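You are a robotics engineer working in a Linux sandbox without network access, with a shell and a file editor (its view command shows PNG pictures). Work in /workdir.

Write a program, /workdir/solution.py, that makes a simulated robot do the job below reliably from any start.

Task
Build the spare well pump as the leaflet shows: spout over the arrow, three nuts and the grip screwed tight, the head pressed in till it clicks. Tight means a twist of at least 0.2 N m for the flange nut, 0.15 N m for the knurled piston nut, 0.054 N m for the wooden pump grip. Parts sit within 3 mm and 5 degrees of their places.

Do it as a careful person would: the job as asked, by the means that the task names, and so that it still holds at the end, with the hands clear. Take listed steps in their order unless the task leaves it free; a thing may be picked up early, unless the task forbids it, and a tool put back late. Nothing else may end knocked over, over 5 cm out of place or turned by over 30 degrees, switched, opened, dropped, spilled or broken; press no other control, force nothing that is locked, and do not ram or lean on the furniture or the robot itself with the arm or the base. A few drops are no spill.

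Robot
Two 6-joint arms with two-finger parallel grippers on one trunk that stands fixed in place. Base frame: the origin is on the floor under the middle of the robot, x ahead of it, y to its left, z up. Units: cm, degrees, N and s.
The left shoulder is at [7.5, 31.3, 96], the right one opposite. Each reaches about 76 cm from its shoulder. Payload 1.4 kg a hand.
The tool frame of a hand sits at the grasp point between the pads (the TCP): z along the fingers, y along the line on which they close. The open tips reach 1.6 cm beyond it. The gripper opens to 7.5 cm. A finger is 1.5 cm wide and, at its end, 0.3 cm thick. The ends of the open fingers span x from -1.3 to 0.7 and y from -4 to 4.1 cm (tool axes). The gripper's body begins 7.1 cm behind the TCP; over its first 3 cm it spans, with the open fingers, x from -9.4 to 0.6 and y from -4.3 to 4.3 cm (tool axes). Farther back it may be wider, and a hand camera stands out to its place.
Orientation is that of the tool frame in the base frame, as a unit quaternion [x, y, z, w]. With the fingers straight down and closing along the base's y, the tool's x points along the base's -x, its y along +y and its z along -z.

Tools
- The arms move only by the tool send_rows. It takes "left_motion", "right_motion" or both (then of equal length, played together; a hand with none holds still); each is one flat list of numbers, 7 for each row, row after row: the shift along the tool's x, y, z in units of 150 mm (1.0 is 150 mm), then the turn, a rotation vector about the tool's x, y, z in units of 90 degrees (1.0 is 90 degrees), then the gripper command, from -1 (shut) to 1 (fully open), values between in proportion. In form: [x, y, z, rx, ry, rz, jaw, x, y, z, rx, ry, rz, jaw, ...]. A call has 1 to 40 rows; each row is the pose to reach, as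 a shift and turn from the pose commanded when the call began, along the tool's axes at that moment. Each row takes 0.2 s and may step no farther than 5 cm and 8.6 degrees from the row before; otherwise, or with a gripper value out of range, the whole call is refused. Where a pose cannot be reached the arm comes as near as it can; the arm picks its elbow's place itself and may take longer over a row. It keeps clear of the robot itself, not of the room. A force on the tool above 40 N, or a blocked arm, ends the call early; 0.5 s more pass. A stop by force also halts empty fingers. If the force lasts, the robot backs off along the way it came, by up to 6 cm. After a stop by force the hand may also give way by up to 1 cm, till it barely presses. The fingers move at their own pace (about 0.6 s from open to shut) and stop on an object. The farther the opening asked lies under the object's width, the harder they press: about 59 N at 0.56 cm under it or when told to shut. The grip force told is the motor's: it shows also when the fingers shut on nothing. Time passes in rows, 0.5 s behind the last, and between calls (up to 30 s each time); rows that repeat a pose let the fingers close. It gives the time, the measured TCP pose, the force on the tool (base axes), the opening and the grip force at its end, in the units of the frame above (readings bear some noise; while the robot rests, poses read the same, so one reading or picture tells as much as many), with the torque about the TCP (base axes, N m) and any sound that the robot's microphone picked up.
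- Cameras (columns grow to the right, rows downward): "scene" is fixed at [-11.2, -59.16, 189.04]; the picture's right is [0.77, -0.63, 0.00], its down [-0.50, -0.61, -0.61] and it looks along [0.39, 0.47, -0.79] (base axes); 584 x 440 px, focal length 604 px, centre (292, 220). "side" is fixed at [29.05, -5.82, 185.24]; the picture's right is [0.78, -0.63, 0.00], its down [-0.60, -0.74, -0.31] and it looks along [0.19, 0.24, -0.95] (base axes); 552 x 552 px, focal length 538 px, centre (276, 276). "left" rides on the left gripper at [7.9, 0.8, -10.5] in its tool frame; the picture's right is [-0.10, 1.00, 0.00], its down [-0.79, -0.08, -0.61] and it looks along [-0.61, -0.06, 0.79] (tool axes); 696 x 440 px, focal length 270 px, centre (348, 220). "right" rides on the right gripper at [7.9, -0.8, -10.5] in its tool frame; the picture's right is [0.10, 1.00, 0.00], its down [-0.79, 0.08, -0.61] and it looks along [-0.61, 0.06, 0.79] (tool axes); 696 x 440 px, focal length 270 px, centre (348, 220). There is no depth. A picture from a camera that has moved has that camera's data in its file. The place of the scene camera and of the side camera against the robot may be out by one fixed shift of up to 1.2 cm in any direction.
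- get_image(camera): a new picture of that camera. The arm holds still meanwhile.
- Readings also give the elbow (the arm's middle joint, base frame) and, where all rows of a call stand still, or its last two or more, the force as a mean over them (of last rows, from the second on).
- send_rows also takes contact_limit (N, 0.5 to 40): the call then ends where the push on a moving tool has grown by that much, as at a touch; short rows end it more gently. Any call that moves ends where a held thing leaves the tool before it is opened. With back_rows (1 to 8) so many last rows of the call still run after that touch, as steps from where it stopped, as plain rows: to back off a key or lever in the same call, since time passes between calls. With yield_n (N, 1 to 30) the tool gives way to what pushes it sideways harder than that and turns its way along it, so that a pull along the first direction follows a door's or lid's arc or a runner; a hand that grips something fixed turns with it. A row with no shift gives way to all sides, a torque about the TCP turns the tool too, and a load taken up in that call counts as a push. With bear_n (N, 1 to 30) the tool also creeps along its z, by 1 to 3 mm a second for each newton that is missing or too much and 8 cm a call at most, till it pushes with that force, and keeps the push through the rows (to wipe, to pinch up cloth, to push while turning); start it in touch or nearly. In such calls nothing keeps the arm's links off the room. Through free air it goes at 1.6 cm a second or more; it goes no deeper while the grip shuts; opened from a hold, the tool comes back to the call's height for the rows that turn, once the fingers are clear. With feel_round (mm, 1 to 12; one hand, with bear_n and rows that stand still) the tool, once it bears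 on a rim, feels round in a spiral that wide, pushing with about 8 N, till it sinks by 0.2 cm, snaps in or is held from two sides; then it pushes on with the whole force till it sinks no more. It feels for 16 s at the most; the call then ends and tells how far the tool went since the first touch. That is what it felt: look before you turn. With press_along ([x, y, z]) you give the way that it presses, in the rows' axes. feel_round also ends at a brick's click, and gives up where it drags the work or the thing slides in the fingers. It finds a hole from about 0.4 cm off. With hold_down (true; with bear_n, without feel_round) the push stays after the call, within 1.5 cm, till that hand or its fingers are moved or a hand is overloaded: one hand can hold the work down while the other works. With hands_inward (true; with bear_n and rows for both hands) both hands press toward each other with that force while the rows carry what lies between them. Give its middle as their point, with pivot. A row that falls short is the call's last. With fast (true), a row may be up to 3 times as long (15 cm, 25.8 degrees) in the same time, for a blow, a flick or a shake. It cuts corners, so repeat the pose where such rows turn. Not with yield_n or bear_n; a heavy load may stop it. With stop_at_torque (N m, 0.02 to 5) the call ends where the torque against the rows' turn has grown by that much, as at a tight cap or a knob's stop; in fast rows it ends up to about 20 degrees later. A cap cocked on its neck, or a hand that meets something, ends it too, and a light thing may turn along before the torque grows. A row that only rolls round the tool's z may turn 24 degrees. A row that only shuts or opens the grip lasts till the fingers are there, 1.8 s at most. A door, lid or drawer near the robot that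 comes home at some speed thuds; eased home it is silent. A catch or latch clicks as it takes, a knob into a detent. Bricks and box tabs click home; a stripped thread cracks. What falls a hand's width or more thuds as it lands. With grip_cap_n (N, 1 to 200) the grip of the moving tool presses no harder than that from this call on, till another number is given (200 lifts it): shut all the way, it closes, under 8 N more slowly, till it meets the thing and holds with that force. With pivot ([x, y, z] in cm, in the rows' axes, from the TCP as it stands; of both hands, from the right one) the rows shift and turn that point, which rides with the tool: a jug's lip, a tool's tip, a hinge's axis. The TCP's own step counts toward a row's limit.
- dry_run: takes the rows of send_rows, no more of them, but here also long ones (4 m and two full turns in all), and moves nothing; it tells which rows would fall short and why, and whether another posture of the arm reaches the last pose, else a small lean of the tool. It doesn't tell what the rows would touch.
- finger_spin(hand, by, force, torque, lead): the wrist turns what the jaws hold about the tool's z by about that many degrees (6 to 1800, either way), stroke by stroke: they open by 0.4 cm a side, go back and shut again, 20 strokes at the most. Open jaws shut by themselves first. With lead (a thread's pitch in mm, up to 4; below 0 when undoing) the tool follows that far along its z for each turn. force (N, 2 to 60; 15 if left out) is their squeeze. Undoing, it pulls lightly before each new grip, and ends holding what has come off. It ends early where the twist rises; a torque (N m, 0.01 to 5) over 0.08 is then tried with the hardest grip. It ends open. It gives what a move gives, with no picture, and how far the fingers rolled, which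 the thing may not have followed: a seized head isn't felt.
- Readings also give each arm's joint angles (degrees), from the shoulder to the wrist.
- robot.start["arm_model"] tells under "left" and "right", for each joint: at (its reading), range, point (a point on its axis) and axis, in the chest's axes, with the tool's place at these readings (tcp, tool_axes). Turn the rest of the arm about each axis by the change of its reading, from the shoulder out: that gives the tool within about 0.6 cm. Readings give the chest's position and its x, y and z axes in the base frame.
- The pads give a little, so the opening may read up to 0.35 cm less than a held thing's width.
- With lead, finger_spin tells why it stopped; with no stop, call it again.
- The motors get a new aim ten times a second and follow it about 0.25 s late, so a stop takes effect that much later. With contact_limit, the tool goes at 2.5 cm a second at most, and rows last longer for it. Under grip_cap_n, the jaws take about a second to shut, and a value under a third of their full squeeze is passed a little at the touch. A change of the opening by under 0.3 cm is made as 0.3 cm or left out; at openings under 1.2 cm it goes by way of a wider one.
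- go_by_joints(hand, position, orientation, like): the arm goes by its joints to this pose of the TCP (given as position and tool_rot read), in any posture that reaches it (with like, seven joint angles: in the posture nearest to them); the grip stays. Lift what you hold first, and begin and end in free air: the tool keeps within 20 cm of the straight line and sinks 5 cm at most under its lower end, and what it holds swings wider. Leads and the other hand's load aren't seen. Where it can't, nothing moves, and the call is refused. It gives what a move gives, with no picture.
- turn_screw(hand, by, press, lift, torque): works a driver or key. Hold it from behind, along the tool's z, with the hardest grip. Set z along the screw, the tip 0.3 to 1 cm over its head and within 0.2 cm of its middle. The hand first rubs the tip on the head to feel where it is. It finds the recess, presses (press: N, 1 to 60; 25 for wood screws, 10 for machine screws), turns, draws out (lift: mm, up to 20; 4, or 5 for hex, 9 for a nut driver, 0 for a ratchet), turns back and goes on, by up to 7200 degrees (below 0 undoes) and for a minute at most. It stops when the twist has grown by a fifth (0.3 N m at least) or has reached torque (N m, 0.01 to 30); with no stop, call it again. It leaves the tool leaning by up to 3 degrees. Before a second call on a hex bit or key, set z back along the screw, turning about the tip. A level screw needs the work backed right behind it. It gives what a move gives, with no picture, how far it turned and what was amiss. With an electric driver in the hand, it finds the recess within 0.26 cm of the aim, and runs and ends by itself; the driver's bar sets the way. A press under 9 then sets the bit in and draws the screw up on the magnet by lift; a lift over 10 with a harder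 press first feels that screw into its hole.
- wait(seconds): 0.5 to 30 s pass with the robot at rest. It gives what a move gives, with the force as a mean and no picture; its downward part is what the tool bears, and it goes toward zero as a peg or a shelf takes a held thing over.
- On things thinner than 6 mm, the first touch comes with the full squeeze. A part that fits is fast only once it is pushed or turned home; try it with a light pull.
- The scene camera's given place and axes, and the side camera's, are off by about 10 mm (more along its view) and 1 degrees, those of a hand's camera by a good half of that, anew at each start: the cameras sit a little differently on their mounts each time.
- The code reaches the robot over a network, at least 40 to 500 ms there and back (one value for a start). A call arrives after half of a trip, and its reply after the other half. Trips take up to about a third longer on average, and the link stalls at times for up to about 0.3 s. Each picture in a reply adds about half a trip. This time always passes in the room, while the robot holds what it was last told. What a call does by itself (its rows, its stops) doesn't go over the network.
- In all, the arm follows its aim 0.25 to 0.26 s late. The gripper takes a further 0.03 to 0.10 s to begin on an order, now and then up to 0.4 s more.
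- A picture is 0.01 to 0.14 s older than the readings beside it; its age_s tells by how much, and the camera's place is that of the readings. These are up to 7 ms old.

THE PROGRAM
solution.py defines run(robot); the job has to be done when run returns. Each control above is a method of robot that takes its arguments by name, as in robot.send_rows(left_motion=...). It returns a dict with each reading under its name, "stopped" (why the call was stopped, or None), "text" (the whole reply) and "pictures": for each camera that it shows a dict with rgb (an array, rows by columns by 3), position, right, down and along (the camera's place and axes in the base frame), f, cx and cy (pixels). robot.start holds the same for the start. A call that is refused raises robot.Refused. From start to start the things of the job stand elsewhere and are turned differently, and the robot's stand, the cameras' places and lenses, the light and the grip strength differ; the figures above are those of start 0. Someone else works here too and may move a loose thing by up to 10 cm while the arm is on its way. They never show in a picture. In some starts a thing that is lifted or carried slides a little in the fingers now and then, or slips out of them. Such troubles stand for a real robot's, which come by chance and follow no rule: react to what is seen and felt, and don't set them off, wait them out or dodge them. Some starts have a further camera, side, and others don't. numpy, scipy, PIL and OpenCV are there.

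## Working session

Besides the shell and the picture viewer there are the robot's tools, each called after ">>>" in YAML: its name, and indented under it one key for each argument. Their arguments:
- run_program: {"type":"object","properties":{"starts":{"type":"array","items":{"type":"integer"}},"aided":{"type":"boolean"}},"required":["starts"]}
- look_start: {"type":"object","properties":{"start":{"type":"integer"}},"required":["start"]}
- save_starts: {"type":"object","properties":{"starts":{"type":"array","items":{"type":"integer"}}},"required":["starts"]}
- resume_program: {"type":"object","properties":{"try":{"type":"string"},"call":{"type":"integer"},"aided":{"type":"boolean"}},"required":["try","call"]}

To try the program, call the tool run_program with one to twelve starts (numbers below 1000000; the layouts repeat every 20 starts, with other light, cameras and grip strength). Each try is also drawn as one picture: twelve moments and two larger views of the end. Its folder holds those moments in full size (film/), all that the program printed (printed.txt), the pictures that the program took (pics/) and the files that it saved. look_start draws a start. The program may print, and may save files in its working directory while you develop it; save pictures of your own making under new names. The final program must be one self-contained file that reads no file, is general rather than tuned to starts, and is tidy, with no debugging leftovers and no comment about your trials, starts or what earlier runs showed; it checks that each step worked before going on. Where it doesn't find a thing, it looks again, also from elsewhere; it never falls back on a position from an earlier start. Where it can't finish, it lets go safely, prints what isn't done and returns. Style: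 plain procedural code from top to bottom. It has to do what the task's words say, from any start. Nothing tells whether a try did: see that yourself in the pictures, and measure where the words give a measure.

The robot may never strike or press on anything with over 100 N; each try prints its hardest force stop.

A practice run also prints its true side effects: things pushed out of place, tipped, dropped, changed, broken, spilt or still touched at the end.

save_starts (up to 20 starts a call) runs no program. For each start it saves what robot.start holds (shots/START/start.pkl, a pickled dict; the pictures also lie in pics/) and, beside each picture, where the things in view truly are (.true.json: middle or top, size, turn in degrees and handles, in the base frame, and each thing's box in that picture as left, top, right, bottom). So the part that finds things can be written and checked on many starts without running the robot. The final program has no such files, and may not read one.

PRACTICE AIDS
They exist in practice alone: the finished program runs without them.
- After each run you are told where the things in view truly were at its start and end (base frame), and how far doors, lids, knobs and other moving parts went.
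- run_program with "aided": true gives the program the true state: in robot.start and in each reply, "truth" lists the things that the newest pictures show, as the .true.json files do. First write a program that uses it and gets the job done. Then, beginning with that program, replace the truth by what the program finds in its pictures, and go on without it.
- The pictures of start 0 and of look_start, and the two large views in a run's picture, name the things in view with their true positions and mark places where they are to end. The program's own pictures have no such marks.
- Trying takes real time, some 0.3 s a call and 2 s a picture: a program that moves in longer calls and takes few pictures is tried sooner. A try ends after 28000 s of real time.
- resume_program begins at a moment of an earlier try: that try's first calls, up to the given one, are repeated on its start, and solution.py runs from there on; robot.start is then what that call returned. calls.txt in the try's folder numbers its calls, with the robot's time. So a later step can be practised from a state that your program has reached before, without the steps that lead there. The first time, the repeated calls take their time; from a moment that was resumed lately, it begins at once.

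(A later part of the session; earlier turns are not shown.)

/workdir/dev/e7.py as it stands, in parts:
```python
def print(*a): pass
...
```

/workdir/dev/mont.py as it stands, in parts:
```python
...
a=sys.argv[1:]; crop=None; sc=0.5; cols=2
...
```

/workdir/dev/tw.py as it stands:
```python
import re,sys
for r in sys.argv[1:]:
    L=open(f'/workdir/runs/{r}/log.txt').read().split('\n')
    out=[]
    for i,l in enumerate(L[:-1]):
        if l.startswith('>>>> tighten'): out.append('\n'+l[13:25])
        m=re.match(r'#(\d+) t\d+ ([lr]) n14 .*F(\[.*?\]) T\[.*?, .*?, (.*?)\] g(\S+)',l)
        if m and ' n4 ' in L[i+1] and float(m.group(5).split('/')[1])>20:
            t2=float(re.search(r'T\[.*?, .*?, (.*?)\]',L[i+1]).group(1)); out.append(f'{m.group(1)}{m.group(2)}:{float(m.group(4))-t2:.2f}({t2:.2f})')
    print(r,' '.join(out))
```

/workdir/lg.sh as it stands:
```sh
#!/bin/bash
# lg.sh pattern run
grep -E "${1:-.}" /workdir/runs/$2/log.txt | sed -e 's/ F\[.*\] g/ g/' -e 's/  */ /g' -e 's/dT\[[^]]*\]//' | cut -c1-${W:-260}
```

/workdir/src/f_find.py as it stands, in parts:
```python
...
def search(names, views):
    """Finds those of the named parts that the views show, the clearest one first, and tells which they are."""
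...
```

```bash
cd /workdir && W=210 ./lg.sh "." 051_start1 | awk '/^>>>> put the first/{c++} c==1' | sed -e 's/lag\[[^]]*\] \[[^]]*\]//' | grep -v -E "^#[0-9]+ t[0-9]+ . n1 " | head -75; python dev/tw.py 051_start1 051_start9 051_start15 051_start13
```

```text
>>>> put the first flange nut on
>> reach left nut1 (44.18 12.34 75.06 h18.8 p49.5 r-0.0)
>> park right
#181 t231 r n10 (26.94 -38.11 101.13 h9.5 p20.0 r-0.2)  g7.49/0.0 
#182 t233 l n7 (45.99 8.65 89.47 h-20.4 p49.7 r-0.2)  g4.45/0.1 
#183 t235 l n5 (41.38 11.44 77.85 h18.6 p49.8 r-0.1)  g4.45/0.0 
#184 look l  foot:1128/70 barr:565/98 nut1:224/98 nut2:623/97 left:214/100 |
>> expect nut1 224/0.98/0.67
#185 t237 l n2 (43.29 12.30 76.06 h19.1 p49.8 r-0.0)  g4.45/0.1 
#186 look l  foot:816/61 barr:647/99 nut1:250/98 nut2:233/100 left:177/100 |
#191 t242 l n3 (44.35 12.38 75.07 h18.8 p49.6 r-0.1)  g2.6/26.1 {'grip_cap_n': 30} 
#192 t243 l n2 (44.33 12.40 78.46 h18.7 p49.4 r-0.0)  g2.6/26.8 
#193 look l  foot:1286/80 barr:999/94 nut1:169/100 left:231/100 | nut1 d[-0.09 0.06 0.04] off[-9.52 3.94 -3. ] tilt0.5
>> expect nut1 169/1.00/0.72
#194 t246 l n6 (51.42 10.11 83.71 h-29.6 p49.7 r0.0)  g2.6/26.7 
#195 t247 l n4 (53.76 9.29 83.48 h-54.9 p49.6 r-0.2)  g2.6/27.0 
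>> watch right
#196 t251 r n11 (41.99 1.42 94.06 h29.9 p49.8 r-0.2)  g7.49/0.0 
#197 look r  boar:459/100 foot:447/96 barr:1018/94 righ:296/100 | nut1 d[-0.11 0.21 0.16] off[-0.39 0.32 2.23] tilt0.6
#198 look l  boar:286/100 head:112/96 grip:90/97 foot:975/89 barr:899/89 nut1:156/99 pist:208/90 knur:188/93 left:231/100 | nut1 d[ 0.09 0.04 -0.05] off[-0.3 0.37 2.18] tilt1.1
>> expect nut1 41/0.90/0.77 156/0.99/0.89
>> enter left nut1
#207 look r  boar:465/93 foot:399/92 barr:975/95 righ:296/100 | nut1 d[ 0. -0. -0.01] off[0.02 0.02 0.27] tilt0.0
#208 look l  boar:365/100 head:112/98 grip:75/98 foot:1079/81 barr:811/89 nut1:153/98 pist:198/98 knur:189/99 left:231/100 | nut1 d[ 0.03 0.04 -0.02] off[0.05 0.06 0.25] tilt0.2
#217 look r  boar:465/93 foot:401/92 barr:993/96 righ:296/100 | nut1 d[-0.01 0. -0.01] off[-0.02 0.05 0.38] tilt0.3
#218 look l  boar:328/100 head:108/92 grip:77/95 foot:1156/88 barr:840/89 nut1:170/98 pist:198/96 knur:190/93 left:231/98 | nut1 d[-0. -0. 0.01] off[-0.02 0.05 0.38] tilt0.2
#219 t269 l n8 (54.09 8.90 81.10 h-55.4 p49.2 r-1.1)  g2.6/26.9 
#220 look r  boar:448/94 foot:388/95 barr:982/97 righ:296/100 | nut1 d[ 0.07 -0.09 0.09] off[-0.03 -0.2 -0.21] tilt0.5
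#221 look l  boar:378/98 head:112/97 grip:73/95 foot:1181/84 barr:782/88 nut1:168/99 pist:208/89 knur:184/97 left:231/98 | nut1 d[ 0.03 0. -0.03] off[-0.01 -0.19 -0.23] tilt0.5
#222 t272 l n5 (54.12 8.93 82.08 h-55.3 p49.3 r-0.9)  g2.6/26.5 
#223 look r  boar:471/93 foot:407/91 barr:998/96 righ:296/100 | nut1 d[-0.06 0.09 -0.07] off[-0.08 -0.05 0.61] tilt0.2
#224 look l  boar:340/95 head:111/97 grip:81/99 foot:1006/78 barr:823/87 nut1:152/97 pist:190/93 knur:188/100 left:231/100 | nut1 d[ 0.01 0.01 -0.01] off[-0.08 -0.03 0.6 ] tilt0.2
#231 look r  boar:465/93 foot:414/92 barr:995/96 righ:296/100 | nut1 d[-0. 0.01 0. ] off[ 0.01 -0.01 0.35] tilt0.4
#232 look l  boar:329/100 head:113/99 grip:80/99 foot:1071/83 barr:836/88 nut1:170/98 pist:197/98 knur:190/100 left:231/100 | nut1 d[ 0.02 0.02 -0.01] off[0.03 0.01 0.34] tilt0.2
#233 t281 l n7 (54.15 8.85 81.11 h-54.9 p49.7 r-1.0)  g2.6/26.3 
#234 look r  boar:448/94 foot:383/95 barr:977/96 righ:296/100 | nut1 d[ 0.07 -0.09 0.02] off[ 0.04 -0.28 -0.27] tilt0.2
#235 look l  boar:374/90 head:111/96 grip:77/78 foot:1191/84 barr:784/84 nut1:137/97 pist:200/90 knur:178/76 left:231/100 | nut1 d[0.02 0.02 0.03] off[ 0.06 -0.26 -0.25] tilt0.4
#236 t284 l n5 (54.28 9.01 82.04 h-55.1 p50.1 r-0.7)  g2.6/26.8 
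#237 look r  boar:471/91 foot:410/92 barr:987/95 righ:296/100 | nut1 d[-0.04 0.06 -0.11] off[ 0.11 -0.03 0.51] tilt0.3
#238 look l  boar:333/100 head:112/98 grip:74/96 foot:1143/94 barr:852/87 nut1:152/98 pist:196/94 knur:188/98 left:231/100 | nut1 d[-0.07 -0.03 0.03] off[ 0.05 -0.05 0.54] tilt0.3
#247 look r  boar:472/91 foot:415/96 barr:979/96 righ:296/100 | nut1 d[ 0.01 -0.01 0. ] off[0.07 0.01 0.48] tilt0.1
#248 look l  boar:339/100 head:112/97 grip:76/96 foot:1199/96 barr:835/84 nut1:139/97 pist:199/92 knur:189/98 left:231/100 | nut1 d[-0.01 -0.03 -0. ] off[ 0.06 -0.01 0.48] tilt0.3
#257 look r  boar:472/93 foot:413/93 barr:982/95 righ:296/100 | nut1 d[ 0. -0. 0.] off[ 0.08 -0. 0.44] tilt0.2
#258 look l  boar:336/96 head:113/97 grip:84/96 foot:1112/82 barr:834/88 nut1:147/98 pist:198/95 knur:190/98 left:231/100 | nut1 d[0.04 0.03 0.01] off[0.12 0.03 0.44] tilt0.3
#260 look r  boar:466/89 foot:396/96 barr:967/95 righ:296/100 | nut1 d[ 0. -0. 0.] off[0.01 0.01 0.36] tilt0.2
#261 look l  boar:335/98 head:112/97 grip:75/98 foot:1119/81 barr:824/90 nut1:143/98 pist:199/91 knur:188/95 left:231/100 | nut1 d[0.03 0.03 0.01] off[0.05 0.04 0.37] tilt0.2
#262 t304 l n8 (54.14 9.00 81.13 h-55.2 p50.7 r-0.9)  g2.6/27.2 
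#263 look r  boar:448/95 foot:386/96 barr:954/95 righ:296/100 | nut1 d[ 0.05 -0.07 0.06] off[ 0.07 -0.18 -0.22] tilt0.7
#264 look l  boar:370/98 head:112/98 grip:70/87 foot:1209/89 barr:792/91 nut1:155/98 pist:215/93 knur:189/97 left:231/100 | nut1 d[-0. -0.05 -0. ] off[ 0.06 -0.22 -0.23] tilt1.1
#265 t307 l n5 (54.05 9.02 82.03 h-55.2 p49.9 r-0.9)  g2.6/26.9 
#266 look r  boar:466/94 foot:412/92 barr:971/94 righ:296/98 | nut1 d[-0.09 0.12 -0.12] off[-0.14 -0.02 0.49] tilt0.2
#267 look l  boar:328/100 head:111/97 grip:77/96 foot:952/79 barr:818/82 nut1:156/98 pist:195/92 knur:188/100 left:231/100 | nut1 d[-0.01 0.08 0.04] off[-0.15 0.06 0.53] tilt1.2
#269 look r  boar:466/94 foot:409/94 barr:984/95 righ:296/100 | nut1 d[ 0.02 -0.02 0. ] off[ 0.02 -0.01 0.33] tilt0.1
#270 look l  boar:338/98 head:112/91 grip:81/65 foot:1217/92 barr:827/83 nut1:157/98 pist:205/65 knur:186/77 left:231/100 | nut1 d[-0.05 -0.06 0.03] off[-0.03 -0.07 0.36] tilt0.3
#277 look r  boar:466/93 foot:409/94 barr:974/95 righ:296/100 | nut1 d[-0.01 0.01 -0. ] off[-0.01 0.01 0.3 ] tilt0.3
#278 look l  boar:327/98 head:113/97 grip:86/100 foot:1132/82 barr:824/90 nut1:149/97 pist:203/96 knur:190/99 left:231/100 | nut1 d[ 0.03 0.03 -0.03] off[0.02 0.04 0.27] tilt0.2
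#279 t318 l n7 (54.16 8.98 81.17 h-55.1 p50.8 r-1.0)  g2.6/26.5 
#280 look r  boar:448/95 foot:394/96 barr:971/94 righ:296/100 | nut1 d[ 0.06 -0.08 0.06] off[ 0.06 -0.17 -0.18] tilt0.6
#281 look l  boar:374/100 head:113/97 grip:73/95 foot:1193/88 barr:793/90 nut1:151/95 pist:216/89 knur:191/96 left:231/100 | nut1 d[ 0.02 -0. -0. ] off[ 0.08 -0.17 -0.18] tilt0.8
#282 t320 l n5 (54.28 9.05 82.20 h-54.9 p49.7 r-1.0)  g2.6/27.0 
#283 look r  boar:472/93 foot:416/94 barr:992/94 righ:296/100 | nut1 d[-0.05 0.08 0.04] off[0.09 0.04 0.82] tilt0.1
#284 look l  boar:335/98 head:112/98 grip:81/99 foot:1013/83 barr:880/86 nut1:167/98 pist:191/94 knur:191/99 left:231/97 | nut1 d[ 0.02 -0.02 -0.03] off[0.12 0.03 0.79] tilt1.1
#287 look r  boar:460/92 foot:401/94 barr:976/95 righ:296/100 | nut1 d[-0. 0.01 0. ] off[-0.02 -0. 0.26] tilt0.1
#288 look l  boar:367/100 head:112/95 grip:70/94 foot:1037/80 barr:814/88 nut1:148/97 pist:195/96 knur:188/100 left:231/100 | nut1 d[0.03 0.04 0.01] off[0.01 0.04 0.27] tilt0.4
#289 t326 l n8 (54.54 8.92 81.28 h-55.0 p49.5 r-0.1)  g2.6/26.3 
#290 look r  boar:459/94 foot:397/95 barr:986/95 righ:296/100 | nut1 d[ 0.02 -0.02 0.07] off[ 0.41 -0.12 -0.04] tilt1.0
#291 look l  boar:331/100 head:113/98 grip:87/97 foot:1190/92 barr:795/90 nut1:164/99 pist:207/96 knur:193/94 left:231/100 | nut1 d[ 0.02 0.02 -0.02] off[ 0.43 -0.1 -0.07] tilt0.8
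#292 t329 l n5 (54.07 9.09 82.01 h-55.1 p49.2 r-0.6)  g2.6/26.3 
#293 look r  boar:466/93 foot:413/93 barr:988/95 righ:296/100 | nut1 d[-0.02 0.02 -0.12] off[-0.12 0.09 0.5 ] tilt0.7
#294 look l  boar:335/98 head:110/97 grip:78/93 foot:1185/93 barr:815/87 nut1:150/98 pist:191/97 knur:186/99 left:231/100 | nut1 d[-0.04 -0.04 0.02] off[-0.16 0.05 0.52] tilt0.1
!!!! Trouble('the nut1 does not go in') ['put_on_nut', 'bring_in', 'enter']
>> free_hands 
>> set_down left nut1
>> park right
#295 t333 r n11 (27.18 -37.89 100.82 h9.4 p19.9 r0.0)  g7.49/0.0 
051_start1 
the flange n 459l:0.46(0.02) 466l:0.38(0.05) 473l:0.42(0.06) 481r:-0.04(0.04) 488r:0.09(0.00) 495r:0.43(0.02) 502r:0.48(0.03) 509r:0.16(-0.01) 516r:0.16(0.03) 523r:0.11(0.02) 530r:-0.03(0.07) 537r:-0.10(0.06) 544r:-0.01(0.02) 551r:0.14(0.03) 558r:0.09(0.06) 565r:0.05(0.04) 572r:0.05(0.02) 579r:0.03(0.04) 586r:0.09(0.01) 593r:0.07(0.03) 600r:0.05(0.05) 607r:0.16(0.03) 614r:0.08(0.04) 
the flange n 652l:-0.08(0.04) 659l:-0.14(0.05) 666l:-0.08(0.07) 673l:-0.01(0.03) 680l:-0.19(0.05) 687l:-0.08(0.01) 694l:-0.13(0.00) 701l:-0.04(0.00) 708l:-0.09(0.04) 715l:-0.12(0.07) 722l:-0.07(0.04) 729l:-0.13(0.06) 736l:-0.08(0.04) 743l:-0.05(0.02) 750l:-0.04(0.07) 757l:-0.04(0.01) 764l:-0.03(0.02) 771l:0.06(0.03) 778l:-0.08(0.05) 785l:0.01(0.00) 
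the flange n 820l:0.16(0.01) 827l:0.03(-0.01) 834l:0.08(0.00) 841l:-0.03(0.03) 848l:-0.04(0.04) 855l:-0.01(-0.01) 862l:0.17(0.03) 869l:0.12(0.05) 876l:0.06(0.02) 883l:-0.03(0.06) 890l:0.05(0.06) 897l:0.10(0.02) 904l:0.04(0.02) 911l:0.04(0.04) 918l:-0.05(0.04) 925l:0.06(0.06) 932l:0.02(0.02) 939l:-0.03(0.04) 946l:0.13(0.05) 953l:0.04(0.01) 
the flange n 988l:0.10(0.06) 995l:0.03(0.06) 1002l:0.15(0.02) 1009l:0.25(0.06) 1016l:0.23(-0.02) 1023l:0.20(0.04) 1030l:0.23(0.04) 1037l:0.14(0.03) 1044l:0.13(0.00) 1051l:0.13(0.04) 1058l:0.20(0.04) 1065l:0.23(0.02) 1072l:0.14(0.03) 1079l:0.15(0.09) 1086l:0.12(0.03) 1093l:0.07(0.03) 1100l:0.12(0.05) 1107l:0.20(0.04) 1114l:0.22(0.01) 1121l:0.17(0.03) 
the flange n 1156l:0.17(0.07) 1163l:0.12(0.04) 1170l:0.22(0.08) 1177l:0.13(0.03) 1184l:0.33(-0.01) 1191l:0.28(0.04) 1198l:0.25(0.03) 1213r:0.08(0.01) 1220r:0.13(0.05) 1227r:0.00(0.05) 1234r:0.09(0.03) 1241r:0.04(0.05) 1248r:0.15(0.05) 1255r:0.06(0.07) 1262r:-0.10(-0.01) 1269r:0.05(0.04) 1276r:0.29(0.04) 1283r:0.25(-0.01) 1290r:0.19(0.06) 1297r:0.16(0.04) 1304r:0.29(0.02) 
the knurled  
the knurled  
the knurled  1630r:0.09(-0.02) 1637r:0.09(0.02) 1644r:0.14(0.00) 1651r:0.27(0.01) 1658r:0.38(0.04) 1665r:0.35(0.01)
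051_start9 
the flange n 301l:0.44(0.06) 308l:0.42(0.04) 315l:0.58(0.04) 323r:0.56(0.04) 330r:0.53(0.05) 337r:0.54(0.05) 
the knurled  530r:-0.03(0.05) 537r:0.01(0.02) 544r:-0.03(0.01) 551r:0.01(0.01) 558r:0.07(-0.02) 565r:0.12(-0.04) 572r:0.11(0.06) 579r:0.17(0.07) 586r:0.36(0.04) 593r:0.38(0.04) 600r:0.34(0.02)
051_start15 
the flange n 372l:0.26(0.02) 379l:0.20(0.02) 386l:0.15(0.05) 393l:0.17(0.00) 400l:0.16(0.04) 407l:0.18(0.04) 414l:0.27(0.03) 421l:0.18(0.02) 428l:0.23(0.04) 435l:0.20(0.09) 442l:0.25(0.04) 450r:0.58(0.04) 457r:0.39(0.02) 464r:0.52(-0.02)
051_start13 
the flange n 415l:0.04(0.04) 422l:0.01(0.05) 429l:-0.03(0.06) 436l:0.63(0.03) 443l:0.31(0.05) 450l:0.33(0.06) 458r:0.04(0.04) 465r:-0.03(0.08) 472r:0.18(0.03) 479r:0.18(0.06) 486r:0.27(0.07) 493r:0.18(0.07) 500r:0.24(0.05) 507r:0.32(0.03)
```

```bash
cd /workdir && grep -E "^#(21[0-9]|22[0-9]|23[0-3]) t" runs/051_start1/log.txt | sed -e 's/  */ /g' | cut -c1-190; echo; grep -E "^#(45[7-9]|46[0-5]|48[0-2]|49[4-6]|52[89]|53[0-9]|65[0-9]) " runs/051_start1/log.txt | sed -e 's/  */ /g' | cut -c1-200
```

```text
#210 t261 l n1 (54.26 9.01 81.75 h-55.2 p48.9 r-0.2) lag[-0.03 0.06 -0.1 ] [0.3 0. 0. ] F[-2.0, 0.2, 0.5] T[0.01, -0.01, 0.01] g2.6/26.8 
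#211 t262 l n1 (54.27 9.01 81.76 h-55.1 p48.9 r-0.2) lag[ 0.01 0.06 -0.09] [ 0.4 -0.1 0. ] F[-1.2, 0.9, 0.4] T[0.01, 0.03, 0.0] g2.6/26.4 
#212 t262 l n1 (54.28 9.05 81.87 h-55.1 p48.9 r-0.5) lag[0.06 0.11 0.03] [ 0.3 0. -0.1] F[-1.4, -0.5, 0.1] T[-0.02, -0.03, -0.01] g2.6/26.9 
#213 t263 l n1 (54.28 8.99 81.87 h-55.1 p48.9 r-0.5) lag[0.1 0.08 0.07] [ 0.3 -0. -0.1] F[-1.8, 0.3, 0.6] T[0.01, -0.03, -0.02] g2.6/26.9 
#214 t264 l n1 (54.23 8.96 81.80 h-55.2 p48.8 r-0.5) lag[0.09 0.06 0.06] [ 0.4 0. -0.2] F[0.0, 0.7, 0.3] T[0.01, 0.0, -0.02] g2.6/26.7 
#215 t265 l n1 (54.04 8.99 81.69 h-54.7 p48.9 r-0.8) lag[-0.08 0.08 -0.04] [0.2 0.1 0.2] F[4.1, -0.8, -1.2] T[-0.04, 0.02, -0.05] g2.6/27.2 
#216 t266 l n1 (54.17 9.04 81.78 h-54.7 p49.2 r-0.7) lag[-0.01 0.12 0.03] [ 0. -0.1 0.3] F[2.0, 0.1, -1.0] T[0.04, 0.01, 0.05] g2.6/26.6 
#219 t269 l n8 (54.09 8.90 81.10 h-55.4 p49.2 r-1.1) lag[-0.1 0.01 0.42] [-0.3 0.2 -0.3] F[-2.8, 1.0, 5.2] T[0.04, 0.0, -0.05] g2.6/26.9 
#222 t272 l n5 (54.12 8.93 82.08 h-55.3 p49.3 r-0.9) lag[-0.01 -0.03 -0.1 ] [-0.2 0.1 -0.1] F[1.2, 0.0, 0.3] T[-0.03, -0.01, -0.01] g2.6/26.5 
#225 t274 l n1 (54.12 8.97 81.79 h-55.2 p49.1 r-0.9) lag[-0.06 0.04 0.05] [ 0.1 0.2 -0.1] F[-3.7, 2.0, 1.2] T[-0.02, 0.04, -0.02] g2.6/26.6 
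#226 t274 l n1 (54.13 8.99 81.82 h-55.2 p49.1 r-0.9) lag[-0.07 0.04 0.1 ] [ 0.1 0.3 -0.1] F[-1.0, 1.1, 0.6] T[0.01, 0.0, -0.04] g2.6/26.2 
#227 t275 l n1 (54.09 8.98 81.77 h-55.2 p49.0 r-0.8) lag[-0.13 0.02 0.07] [ 0.1 0.3 -0.3] F[0.0, 0.3, 0.5] T[-0.02, 0.02, 0.02] g2.6/26.6 
#228 t276 l n1 (54.09 9.05 81.74 h-55.2 p49.0 r-0.9) lag[-0.16 0.07 0.05] [ 0.1 0.5 -0.3] F[-0.6, -0.2, 0.7] T[-0.03, 0.02, -0.03] g2.6/26.9 
#229 t277 l n1 (54.14 9.09 81.62 h-54.8 p49.4 r-0.5) lag[-0.13 0.11 -0.08] [0. 0. 0.] F[-3.6, 0.3, -0.2] T[-0.01, -0.01, 0.0] g2.6/26.8 
#230 t278 l n1 (54.18 9.01 81.74 h-54.9 p49.3 r-0.7) lag[-0.11 0.06 -0.01] [-0.1 0. 0. ] F[0.6, 0.7, -1.1] T[0.0, 0.01, -0.03] g2.6/26.5 
#233 t281 l n7 (54.15 8.85 81.11 h-54.9 p49.7 r-1.0) lag[-0.14 -0.09 0.4 ] [-0.5 0. -0. ] F[-3.1, 2.8, 7.4] T[0.04, -0.01, -0.01] g2.6/26.3 

#457 t604 l n1 (53.51 8.71 79.96 h-10.1 p60.3 r-0.1) lag[-0.01 -0.02 0.05] [-0.1 -0.3 -0.1] F[0.4, -0.5, 0.3] T[-0.02, -0.03, -0.07] g3.98/0.1 
#458 t606 l n3 (53.45 8.58 79.93 h-10.2 p60.0 r-0.1) lag[-0.07 -0.14 0.03] [-0.1 0. -0.2] F[-1.8, 0.6, 0.5] T[-0.03, -0.02, -0.05] g2.57/56.8 {'grip_cap_n': 200} 
#459 t609 l n14 (54.06 9.30 79.94 h-63.0 p59.4 r-1.2) lag[0.13 0.02 0.04] [0.1 1.1 2. ] F[-2.0, -3.2, 0.1] T[0.13, 0.0, 0.48] g2.43/57.0 
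#460 t611 l n4 (54.01 9.31 79.93 h-64.5 p59.8 r-0.2) lag[0.08 0.03 0.03] [0.1 0. 0.4] F[0.7, -1.0, 0.5] T[0.01, 0.02, 0.02] g4.03/0.0 
#461 t612 l n1 (53.99 9.32 79.90 h-64.5 p59.8 r-0.1) lag[0.03 0.05 0. ] [0.1 0.2 0.5] F[-0.3, -0.2, -0.2] T[0.02, 0.01, 0.01] g4.03/0.0 
#462 t613 l n6 (53.52 8.68 80.02 h-10.2 p60.3 r-0.0) lag[ 0.01 -0.05 0.11] [-0.1 -0.3 -0.3] F[-0.5, 0.0, -1.0] T[-0.05, -0.01, -0.06] g4.03/0.0 {'fast': True} 
#463 look l dT[ 0.06 0.01 0. -0.01 0.06 0.08] boar:294/100 foot:1381/85 barr:906/93 nut1:199/100 nut2:128/91 seal:68/92 left:254/99 |
#464 t615 l n1 (53.48 8.72 79.92 h-10.1 p60.1 r0.1) lag[ 0. -0.06 0.01] [ 0. -0.1 -0.1] F[-0.3, 0.3, 0.1] T[-0.01, -0.02, -0.02] g4.03/0.0 
#465 t616 l n3 (53.52 8.73 79.94 h-10.0 p60.1 r0.1) lag[ 0.04 -0.05 0.03] [ 0.1 -0.1 0. ] F[-1.9, 2.2, 1.9] T[-0.33, -0.07, -0.27] g2.44/57.3 {'grip_cap_n': 200} 
#480 t638 r n3 (54.06 -5.36 79.74 h79.5 p54.8 r0.6) lag[ 0.12 -0.08 -0.36] [-0.1 0.6 -0.5] F[-1.1, -0.6, 1.4] T[-0.08, -0.03, 0.03] g2.55/57.1 {'grip_cap_n': 200} 
#481 t641 r n14 (53.44 -4.78 79.72 h25.2 p54.3 r0.2) lag[ 0.03 -0.03 -0.38] [-0.2 0.8 0.1] F[-7.4, -4.5, 6.6] T[0.05, 0.0, 0.0] g2.55/57.1 
#482 t644 r n4 (53.46 -4.72 79.84 h25.4 p54.4 r0.4) lag[ 0.05 0.03 -0.26] [-0.1 0.8 0.3] F[-0.5, -0.7, -0.7] T[-0.02, -0.04, 0.04] g4.06/0.1 
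#494 t660 r n3 (54.10 -5.27 79.77 h79.7 p54.9 r0.6) lag[ 0.14 -0.01 -0.34] [ 0. 0.6 -0.3] F[-2.2, -0.2, 0.3] T[0.09, 0.06, 0.03] g2.52/56.8 {'grip_cap_n': 200} 
#495 t663 r n14 (53.49 -4.65 79.76 h27.0 p54.7 r-0.2) lag[ 0.04 0.11 -0.36] [-0.5 0.2 2. ] F[-2.5, -4.0, 3.5] T[0.18, 0.11, 0.45] g2.54/57.7 
#496 t665 r n4 (53.64 -4.76 79.75 h25.0 p54.8 r0.0) lag[ 0.19 -0.01 -0.36] [-0.2 0.2 -0.1] F[-1.5, -1.5, 0.9] T[0.01, -0.03, 0.02] g4.03/0.1 
#528 t711 r n1 (54.11 -5.28 79.69 h79.4 p54.9 r0.3) lag[ 0.15 -0.04 -0.38] [-0.1 0.3 -0.6] F[-0.9, 0.2, 0.4] T[0.0, -0.01, -0.05] g4.02/0.0 
#529 t712 r n3 (54.08 -5.27 79.66 h79.7 p54.8 r0.5) lag[ 0.12 -0.03 -0.4 ] [-0.1 0.5 -0.3] F[-4.0, 0.0, -0.1] T[-0.08, -0.29, -0.21] g2.54/56.6 {'grip_cap_n': 200} 
#530 t716 r n14 (53.75 -4.62 79.77 h25.8 p55.4 r-0.2) lag[ 0.3 0.13 -0.3 ] [-0.1 -0.4 0.7] F[0.7, 0.2, -0.1] T[-0.13, 0.02, 0.04] g2.44/57.0 
#531 t717 r n4 (53.70 -4.66 79.74 h25.4 p55.0 r0.1) lag[ 0.25 0.09 -0.32] [0. 0. 0.3] F[-1.4, -0.2, -0.4] T[0.0, -0.03, 0.07] g4.04/0.1 
#532 t718 r n1 (53.66 -4.71 79.71 h25.3 p54.8 r0.0) lag[ 0.21 0.05 -0.35] [-0.1 0.2 0.3] F[-0.3, -0.3, -1.0] T[-0.03, -0.03, 0.03] g4.04/0.2 
#533 t720 r n6 (54.20 -5.26 79.75 h79.4 p55.0 r0.1) lag[ 0.24 -0.03 -0.32] [-0. 0.1 -0.6] F[-3.3, -0.5, 1.1] T[-0.02, -0.05, -0.04] g4.04/0.0 {'fast': True} 
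#534 look r dT[ 0.03 -0.02 -0.02 0.09 0.14 -0.04] boar:361/98 foot:1215/88 barr:349/95 nut2:203/96 righ:257/100 |
#535 t721 r n1 (54.21 -5.26 79.78 h79.3 p54.8 r0.1) lag[ 0.22 -0. -0.31] [-0.2 0.1 -0.7] F[-1.6, 0.2, -0.1] T[-0.02, 0.0, 0.0] g4.04/0.0 
#536 t722 r n3 (54.10 -5.26 79.74 h79.6 p54.9 r0.4) lag[ 0.11 -0. -0.35] [-0. 0.4 -0.4] F[-3.6, -1.2, 2.1] T[0.04, -0.18, -0.09] g2.54/57.0 {'grip_cap_n': 200} 
#537 t726 r n14 (53.69 -4.57 79.82 h25.4 p55.2 r-0.0) lag[ 0.22 0.18 -0.27] [-0. -0.2 0.3] F[-0.5, 0.1, 0.2] T[-0.08, 0.09, -0.04] g2.43/57.3 
#538 t728 r n4 (53.69 -4.58 79.81 h25.3 p55.2 r0.0) lag[ 0.22 0.17 -0.28] [ 0. -0.2 0.2] F[0.0, -0.4, -0.2] T[-0.01, 0.01, 0.06] g4.03/0.1 
#539 t728 r n1 (53.69 -4.58 79.79 h25.2 p55.1 r-0.0) lag[ 0.21 0.2 -0.3 ] [ 0. -0.1 0.2] F[1.4, 0.4, -1.3] T[0.01, -0.03, 0.07] g4.03/0.0 
#650 t906 l n1 (53.59 8.98 79.78 h-9.9 p60.1 r-0.1) lag[ 0.09 0.03 -0.05] [-0.1 -0.1 0.1] F[-0.7, 0.3, 0.1] T[-0.06, -0.02, -0.01] g3.99/0.1 
#651 t907 l n3 (53.57 8.89 79.77 h-10.1 p60.1 r-0.3) lag[ 0.07 -0.06 -0.07] [-0.3 -0. -0.1] F[0.3, -1.2, -0.1] T[-0.01, -0.04, -0.07] g2.47/57.0 {'grip_cap_n': 200} 
#652 t910 l n14 (53.95 9.48 79.76 h-63.9 p59.8 r-0.5) lag[ 0.01 0.01 -0.05] [0.1 0.4 1. ] F[1.9, -1.4, -0.2] T[-0.17, 0.29, -0.04] g2.44/56.7 
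#653 t912 l n4 (53.93 9.46 79.79 h-64.5 p60.0 r-0.2) lag[ 0. -0.01 -0.03] [-0.1 0.1 0.4] F[-1.1, -0.3, 0.9] T[-0.02, 0.0, 0.04] g4.06/0.1 
#654 t913 l n1 (53.93 9.46 79.79 h-64.5 p60.0 r-0.2) lag[-0.03 -0.04 -0.04] [-0.1 0.2 0.5] F[-1.3, -0.3, -0.2] T[0.0, -0.01, 0.04] g4.06/0.1 
#655 t915 l n6 (53.55 8.86 79.87 h-10.3 p60.2 r-0.1) lag[ 0.07 -0.08 0.03] [-0.1 -0.2 -0.3] F[-0.5, 0.9, 1.8] T[0.05, 0.02, -0.07] g4.06/0.2 {'fast': True} 
#656 look l dT[-0.02 -0.01 0.01 0.02 -0.05 -0.02] boar:294/100 foot:1534/89 barr:934/91 nut1:198/100 nut2:159/95 seal:82/92 left:254/100 |
#657 t916 l n1 (53.40 8.80 79.77 h-10.4 p60.1 r-0.1) lag[-0.03 -0.08 -0.06] [-0.1 -0.1 -0.3] F[-0.1, -0.3, 0.4] T[0.04, 0.03, -0.03] g4.06/0.1 
#658 t918 l n3 (53.42 8.73 79.78 h-10.4 p60.0 r-0.3) lag[-0.01 -0.15 -0.04] [-0.3 0.1 -0.4] F[-1.7, 1.5, 0.7] T[-0.14, -0.05, -0.13] g2.54/57.1 {'grip_cap_n': 200} 
#659 t921 l n14 (53.91 9.47 79.77 h-64.1 p59.8 r-0.3) lag[ 0.02 0.05 -0.03] [0.1 0.3 0.9] F[-0.2, -0.4, -0.3] T[-0.29, 0.25, -0.09] g2.44/56.7 
```

```bash
cd /workdir && python dev/mont.py 051_start1 220 221 464 535 -s 0.6
```

```text
[ WARN:0@0.029] global loadsave.cpp:275 findDecoder imread_('/workdir/runs/051_start1/o0464.jpg'): can't open/read file: check file path/integrity
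Traceback (most recent call last):
  File "/workdir/dev/mont.py", line 19, in <module>
    im=cv2.resize(im,None,fx=sc,fy=sc,interpolation=cv2.INTER_AREA if sc<1 else cv2.INTER_CUBIC)
cv2.error: OpenCV(4.12.0) /io/opencv/modules/imgproc/src/resize.cpp:4208: error: (-215:Assertion failed) !ssize.empty() in function 'resize'
```

View /workdir/v/a.png

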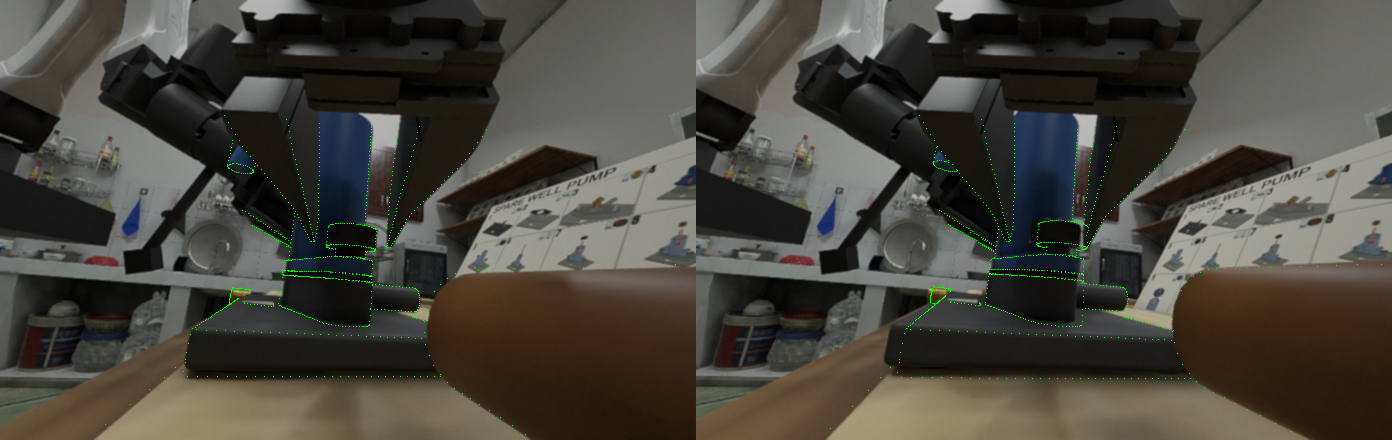

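```bash
cd /workdir && python dev/mont.py 051_start1 220 221 463 534 -s 0.55
```

```text
(no output)
```

View /workdir/v/a.png

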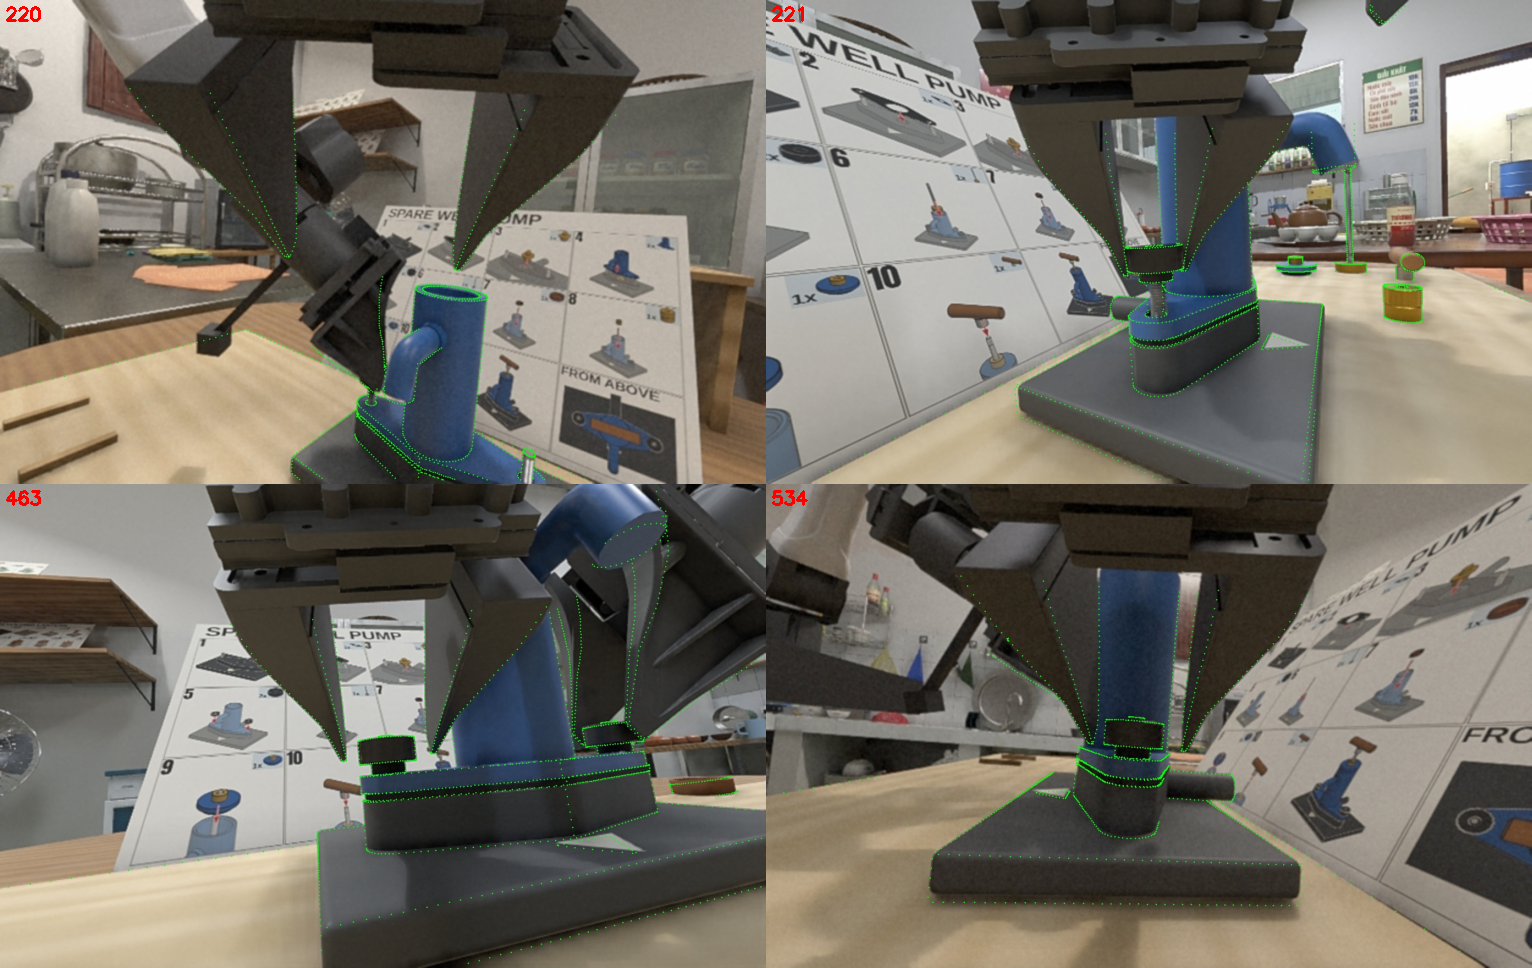

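```bash
cd /workdir && python dev/mont.py 051_start1 p218 p221 218 221 -c 600 380 800 580 -s 1.8 -n 4 && cp v/a.png v/b.png && python dev/mont.py 051_start1 p217 p220 217 220 -c 580 600 780 800 -s 1.8 -n 4 && python -c "
import cv2,numpy as np
cv2.imwrite('v/a.png',np.vstack([cv2.imread('v/b.png'),cv2.imread('v/a.png')]))"
cat > dev/en.py <<'E'
import re,sys
# entry statistics: offset before going down -> after
for r in sys.argv[1:]:
    L=open(f'/workdir/runs/{r}/log.txt').read().split('\n'); name=None; last=None; out=[]
    for i,l in enumerate(L):
        if l.startswith('>> enter'): name=l.split()[-1]; out.append(f'\n  {l[9:]}:'); last=None
        elif l.startswith(('>>','!!')): name=None
        elif name and ' look ' in l and ' look ' in L[i-1]:
            m=re.search(name+r' d\[.*?\] off\[(.*?)\]',l)
            if not m: continue
            o=[float(x) for x in m.group(1).split()]
            if last and last[2]>0.15 and o[2]<0.1: out.append(f"{l.split()[0]}({last[0]:.2f},{last[1]:.2f})>({o[0]:.2f},{o[1]:.2f},{o[2]:.2f})")
            last=o
    print(r,' '.join(out))
E
python dev/en.py 051_start1 051_start9 051_start15 051_start13
```

```text
051_start1 
  left gasket: #53(-0.00,0.00)>(-0.01,-0.05,-0.64) 
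  left poppet: #116(0.04,-0.03)>(-0.08,-0.03,-0.45) 
  left barrel: #175(0.02,0.03)>(-0.09,0.01,-0.43) 
  left nut1: #221(-0.02,0.05)>(-0.01,-0.19,-0.23) #235(0.03,0.01)>(0.06,-0.26,-0.25) #264(0.05,0.04)>(0.06,-0.22,-0.23) #281(0.02,0.04)>(0.08,-0.17,-0.18) #291(0.01,0.04)>(0.43,-0.10,-0.07) 
  left nut1: #348(0.00,0.03)>(0.06,-0.10,-0.17) #359(0.00,0.02)>(-0.07,-0.01,-0.65) 
  right nut2: #399(0.05,0.00)>(-0.05,-0.00,-0.45) 
  right piston: #1361(-0.01,-0.05)>(-0.16,-0.07,-0.96) 
  right seal: #1397(0.05,-0.00)>(0.07,-0.02,-0.67) 
  left knurl: #1441(0.03,-0.00)>(-0.02,0.00,-0.48) 
  right piston: #1540(0.03,0.01)>(-0.11,0.08,-0.66) 
  right piston: #1701(0.02,-0.02)>(0.23,0.37,-0.17) #1714(0.03,0.02)>(-0.17,-0.17,-0.84) 
  right head: #1750(0.02,-0.00)>(-0.05,-0.10,-0.72) 
  right grip: #1789(0.03,-0.05)>(0.01,-0.08,-0.79)
051_start9 
  left gasket: #47(0.03,-0.03)>(-0.01,-0.05,-0.67) 
  left poppet: #103(-0.01,-0.07)>(-0.08,-0.04,-0.22) #113(0.07,-0.02)>(-0.04,0.01,-0.57) 
  left barrel: #149(0.02,-0.00)>(-0.06,0.03,-0.51) 
  left nut1: #185(0.03,-0.00)>(-0.07,0.05,-0.43) 
  right nut2: #215(-0.04,-0.01)>(-0.07,0.14,-0.15) #226(-0.02,-0.00)>(-0.05,0.11,-0.17) #236(-0.02,-0.00)>(-0.01,0.16,-0.09) #251(-0.03,-0.03)>(-0.15,0.04,-0.74) 
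  left piston: #394(0.02,0.02)>(-0.07,0.02,-0.67) 
  right seal: #423(-0.05,0.04)>(-0.05,0.05,-0.92) 
  left knurl: #460(-0.01,-0.03)>(-0.00,-0.03,-0.68) 
  right piston: #636(0.02,-0.06)>(-0.08,-0.04,-0.79) 
  right head: #671(-0.05,-0.01)>(-0.08,-0.04,-0.63) 
  right grip: #713(-0.04,0.03)>(-0.03,-0.10,-0.50)
051_start15 
  left gasket: #140(-0.04,0.04)>(0.03,0.09,-0.67) 
  left poppet: #177(0.04,-0.01)>(-0.06,-0.01,-0.56) 
  left barrel: #213(-0.04,0.03)>(-0.07,0.02,-0.69) 
  left nut1: #263(-0.00,0.02)>(-0.00,-0.11,-0.71) 
  right nut2: #316(-0.03,-0.02)>(0.02,0.04,-0.75) 
  right piston: #496(-0.01,-0.05)>(-0.05,-0.08,-0.62) 
  right seal: #541(0.01,-0.03)>(-0.07,-0.12,-0.98) 
  left knurl: #583(-0.02,-0.02)>(0.23,-0.23,-0.42)
051_start13 
  left gasket: #157(0.00,-0.02)>(-0.11,-0.06,-0.45) #173(-0.02,0.02)>(-0.05,0.01,-0.61) 
  right poppet: #210(0.04,-0.01)>(0.06,0.05,-0.95) 
  left barrel: #259(0.01,-0.04)>(0.00,0.00,-0.55) 
  left nut1: #299(-0.05,-0.03)>(-0.01,-0.02,-0.23) #315(-0.00,-0.02)>(0.35,-0.21,-0.11) #331(0.04,-0.01)>(-0.03,0.04,-0.53) 
  right nut2: #367(0.03,0.01)>(-0.06,-0.01,-0.65) 
  right piston: #541(-0.03,-0.05)>(-0.04,-0.09,-0.53)
```

View /workdir/v/a.png

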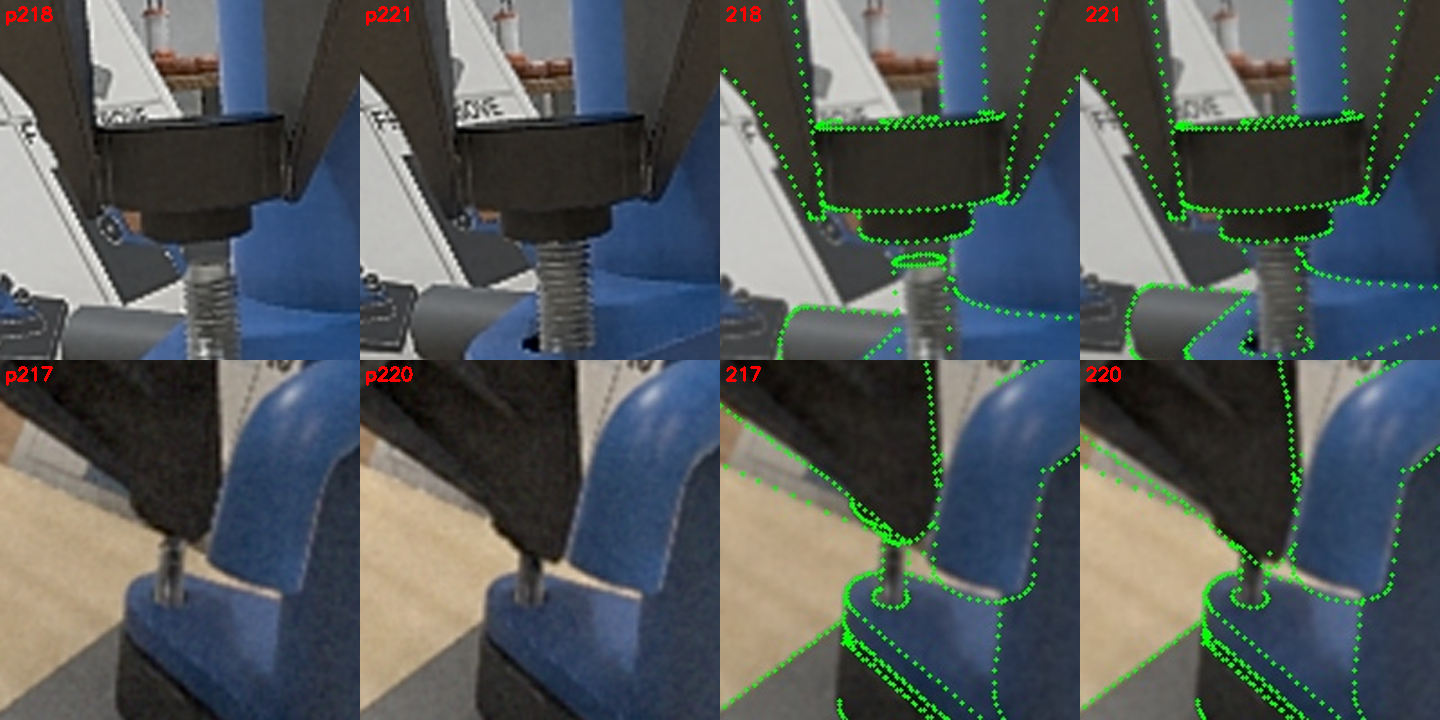

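```bash
cd /workdir && cat dev/t_shot.py; sed -n 1,40p dev/t_z.py; cat dev/t_err.py
```

```text
exec(open('/workdir/dev/off.py').read())
def reshot(run,n):
    d=(glob.glob(f'/workdir/runs/{run}') or sorted(glob.glob(f'/workdir/runs/{run}*')))[-1]
    hand,st,pic=shot(f'{d}/s{int(n):04d}.pkl'); vars(world).update(st)
    world.grasp={h:(GRASPS[g] if isinstance(g,str) else g) for h,g in getattr(world,'grasp',{}).items()}
    SHAPES['gasket']=gasket_shape(next((world.gap[h]/6.16 for h,g in world.grasp.items() if g.part=='gasket'),1))
    v=new_view(hand,pic); paint(v); return v
def nextshot(run,n):
    hand,st,pic=shot(f'/workdir/runs/{run}/s{int(n):04d}.pkl')
    for h in HANDS: note_pose(h,st['read'][h])
    world.gap=st['gap']; v=new_view(hand,pic); paint(v); return v
def shots(run,a,b): return [n for n in sorted(int(f[-8:-4]) for f in glob.glob(f'/workdir/runs/{run}/s0*.pkl')) if a<=n<=b]
if __name__=='__main__':
  ims=[]
  for n in sys.argv[2:]:
    v=reshot(sys.argv[1],n); t0=time.time(); r=digest(v); print(n,f'{time.time()-t0:.1f}s',rep(r))
    for h,g in world.grasp.items(): print('   ',h,g.part,'tilt',round(between(where(g.part)[:3,2],Z),1),apply(world.frames[g.part].T,g.point)-g.pads)
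    ims.append(draw(v)[100:700,400:1000])
  cv2.imwrite('/workdir/v/a.png',np.hstack(ims))
exec(open('/workdir/dev/t_shot.py').read().split("if __name__")[0])
ims=[];raw=[]
for n in sys.argv[2:]:
    v=reshot(sys.argv[1],n)
    a=draw(v,None,4,0.7)
    r=digest(v); print(n,rep(r))
    for h,g in world.grasp.items(): print('   ',h,g.part,pp(where(g.part)),apply(world.frames[g.part].T,g.point)-g.pads, 'eye',v.T[:3,3])
    b=draw(v,None,4,0.7)
    ims.append(np.vstack([x[750:1150,1130:1630] for x in (a,b)]))
cv2.imwrite('/workdir/v/a.png',np.hstack(ims))
exec(open('/workdir/dev/t_shot.py').read().split("if __name__")[0])
for n in sys.argv[2:]:
    hand,st,pic=shot(f'/workdir/runs/{sys.argv[1]}/s{int(n):04d}.pkl'); vars(world).update(st)
    sd=np.sqrt(np.diag(world.doubt))
    print(n,hand,'foot',pp(where('foot')),sd[SLOTS['foot']]); 
    for h in HANDS: print('    ',h,world.errors[h][:6],world.errors[h][6:12],world.errors[h][18:],sd[SLOTS[h]][18:])
```

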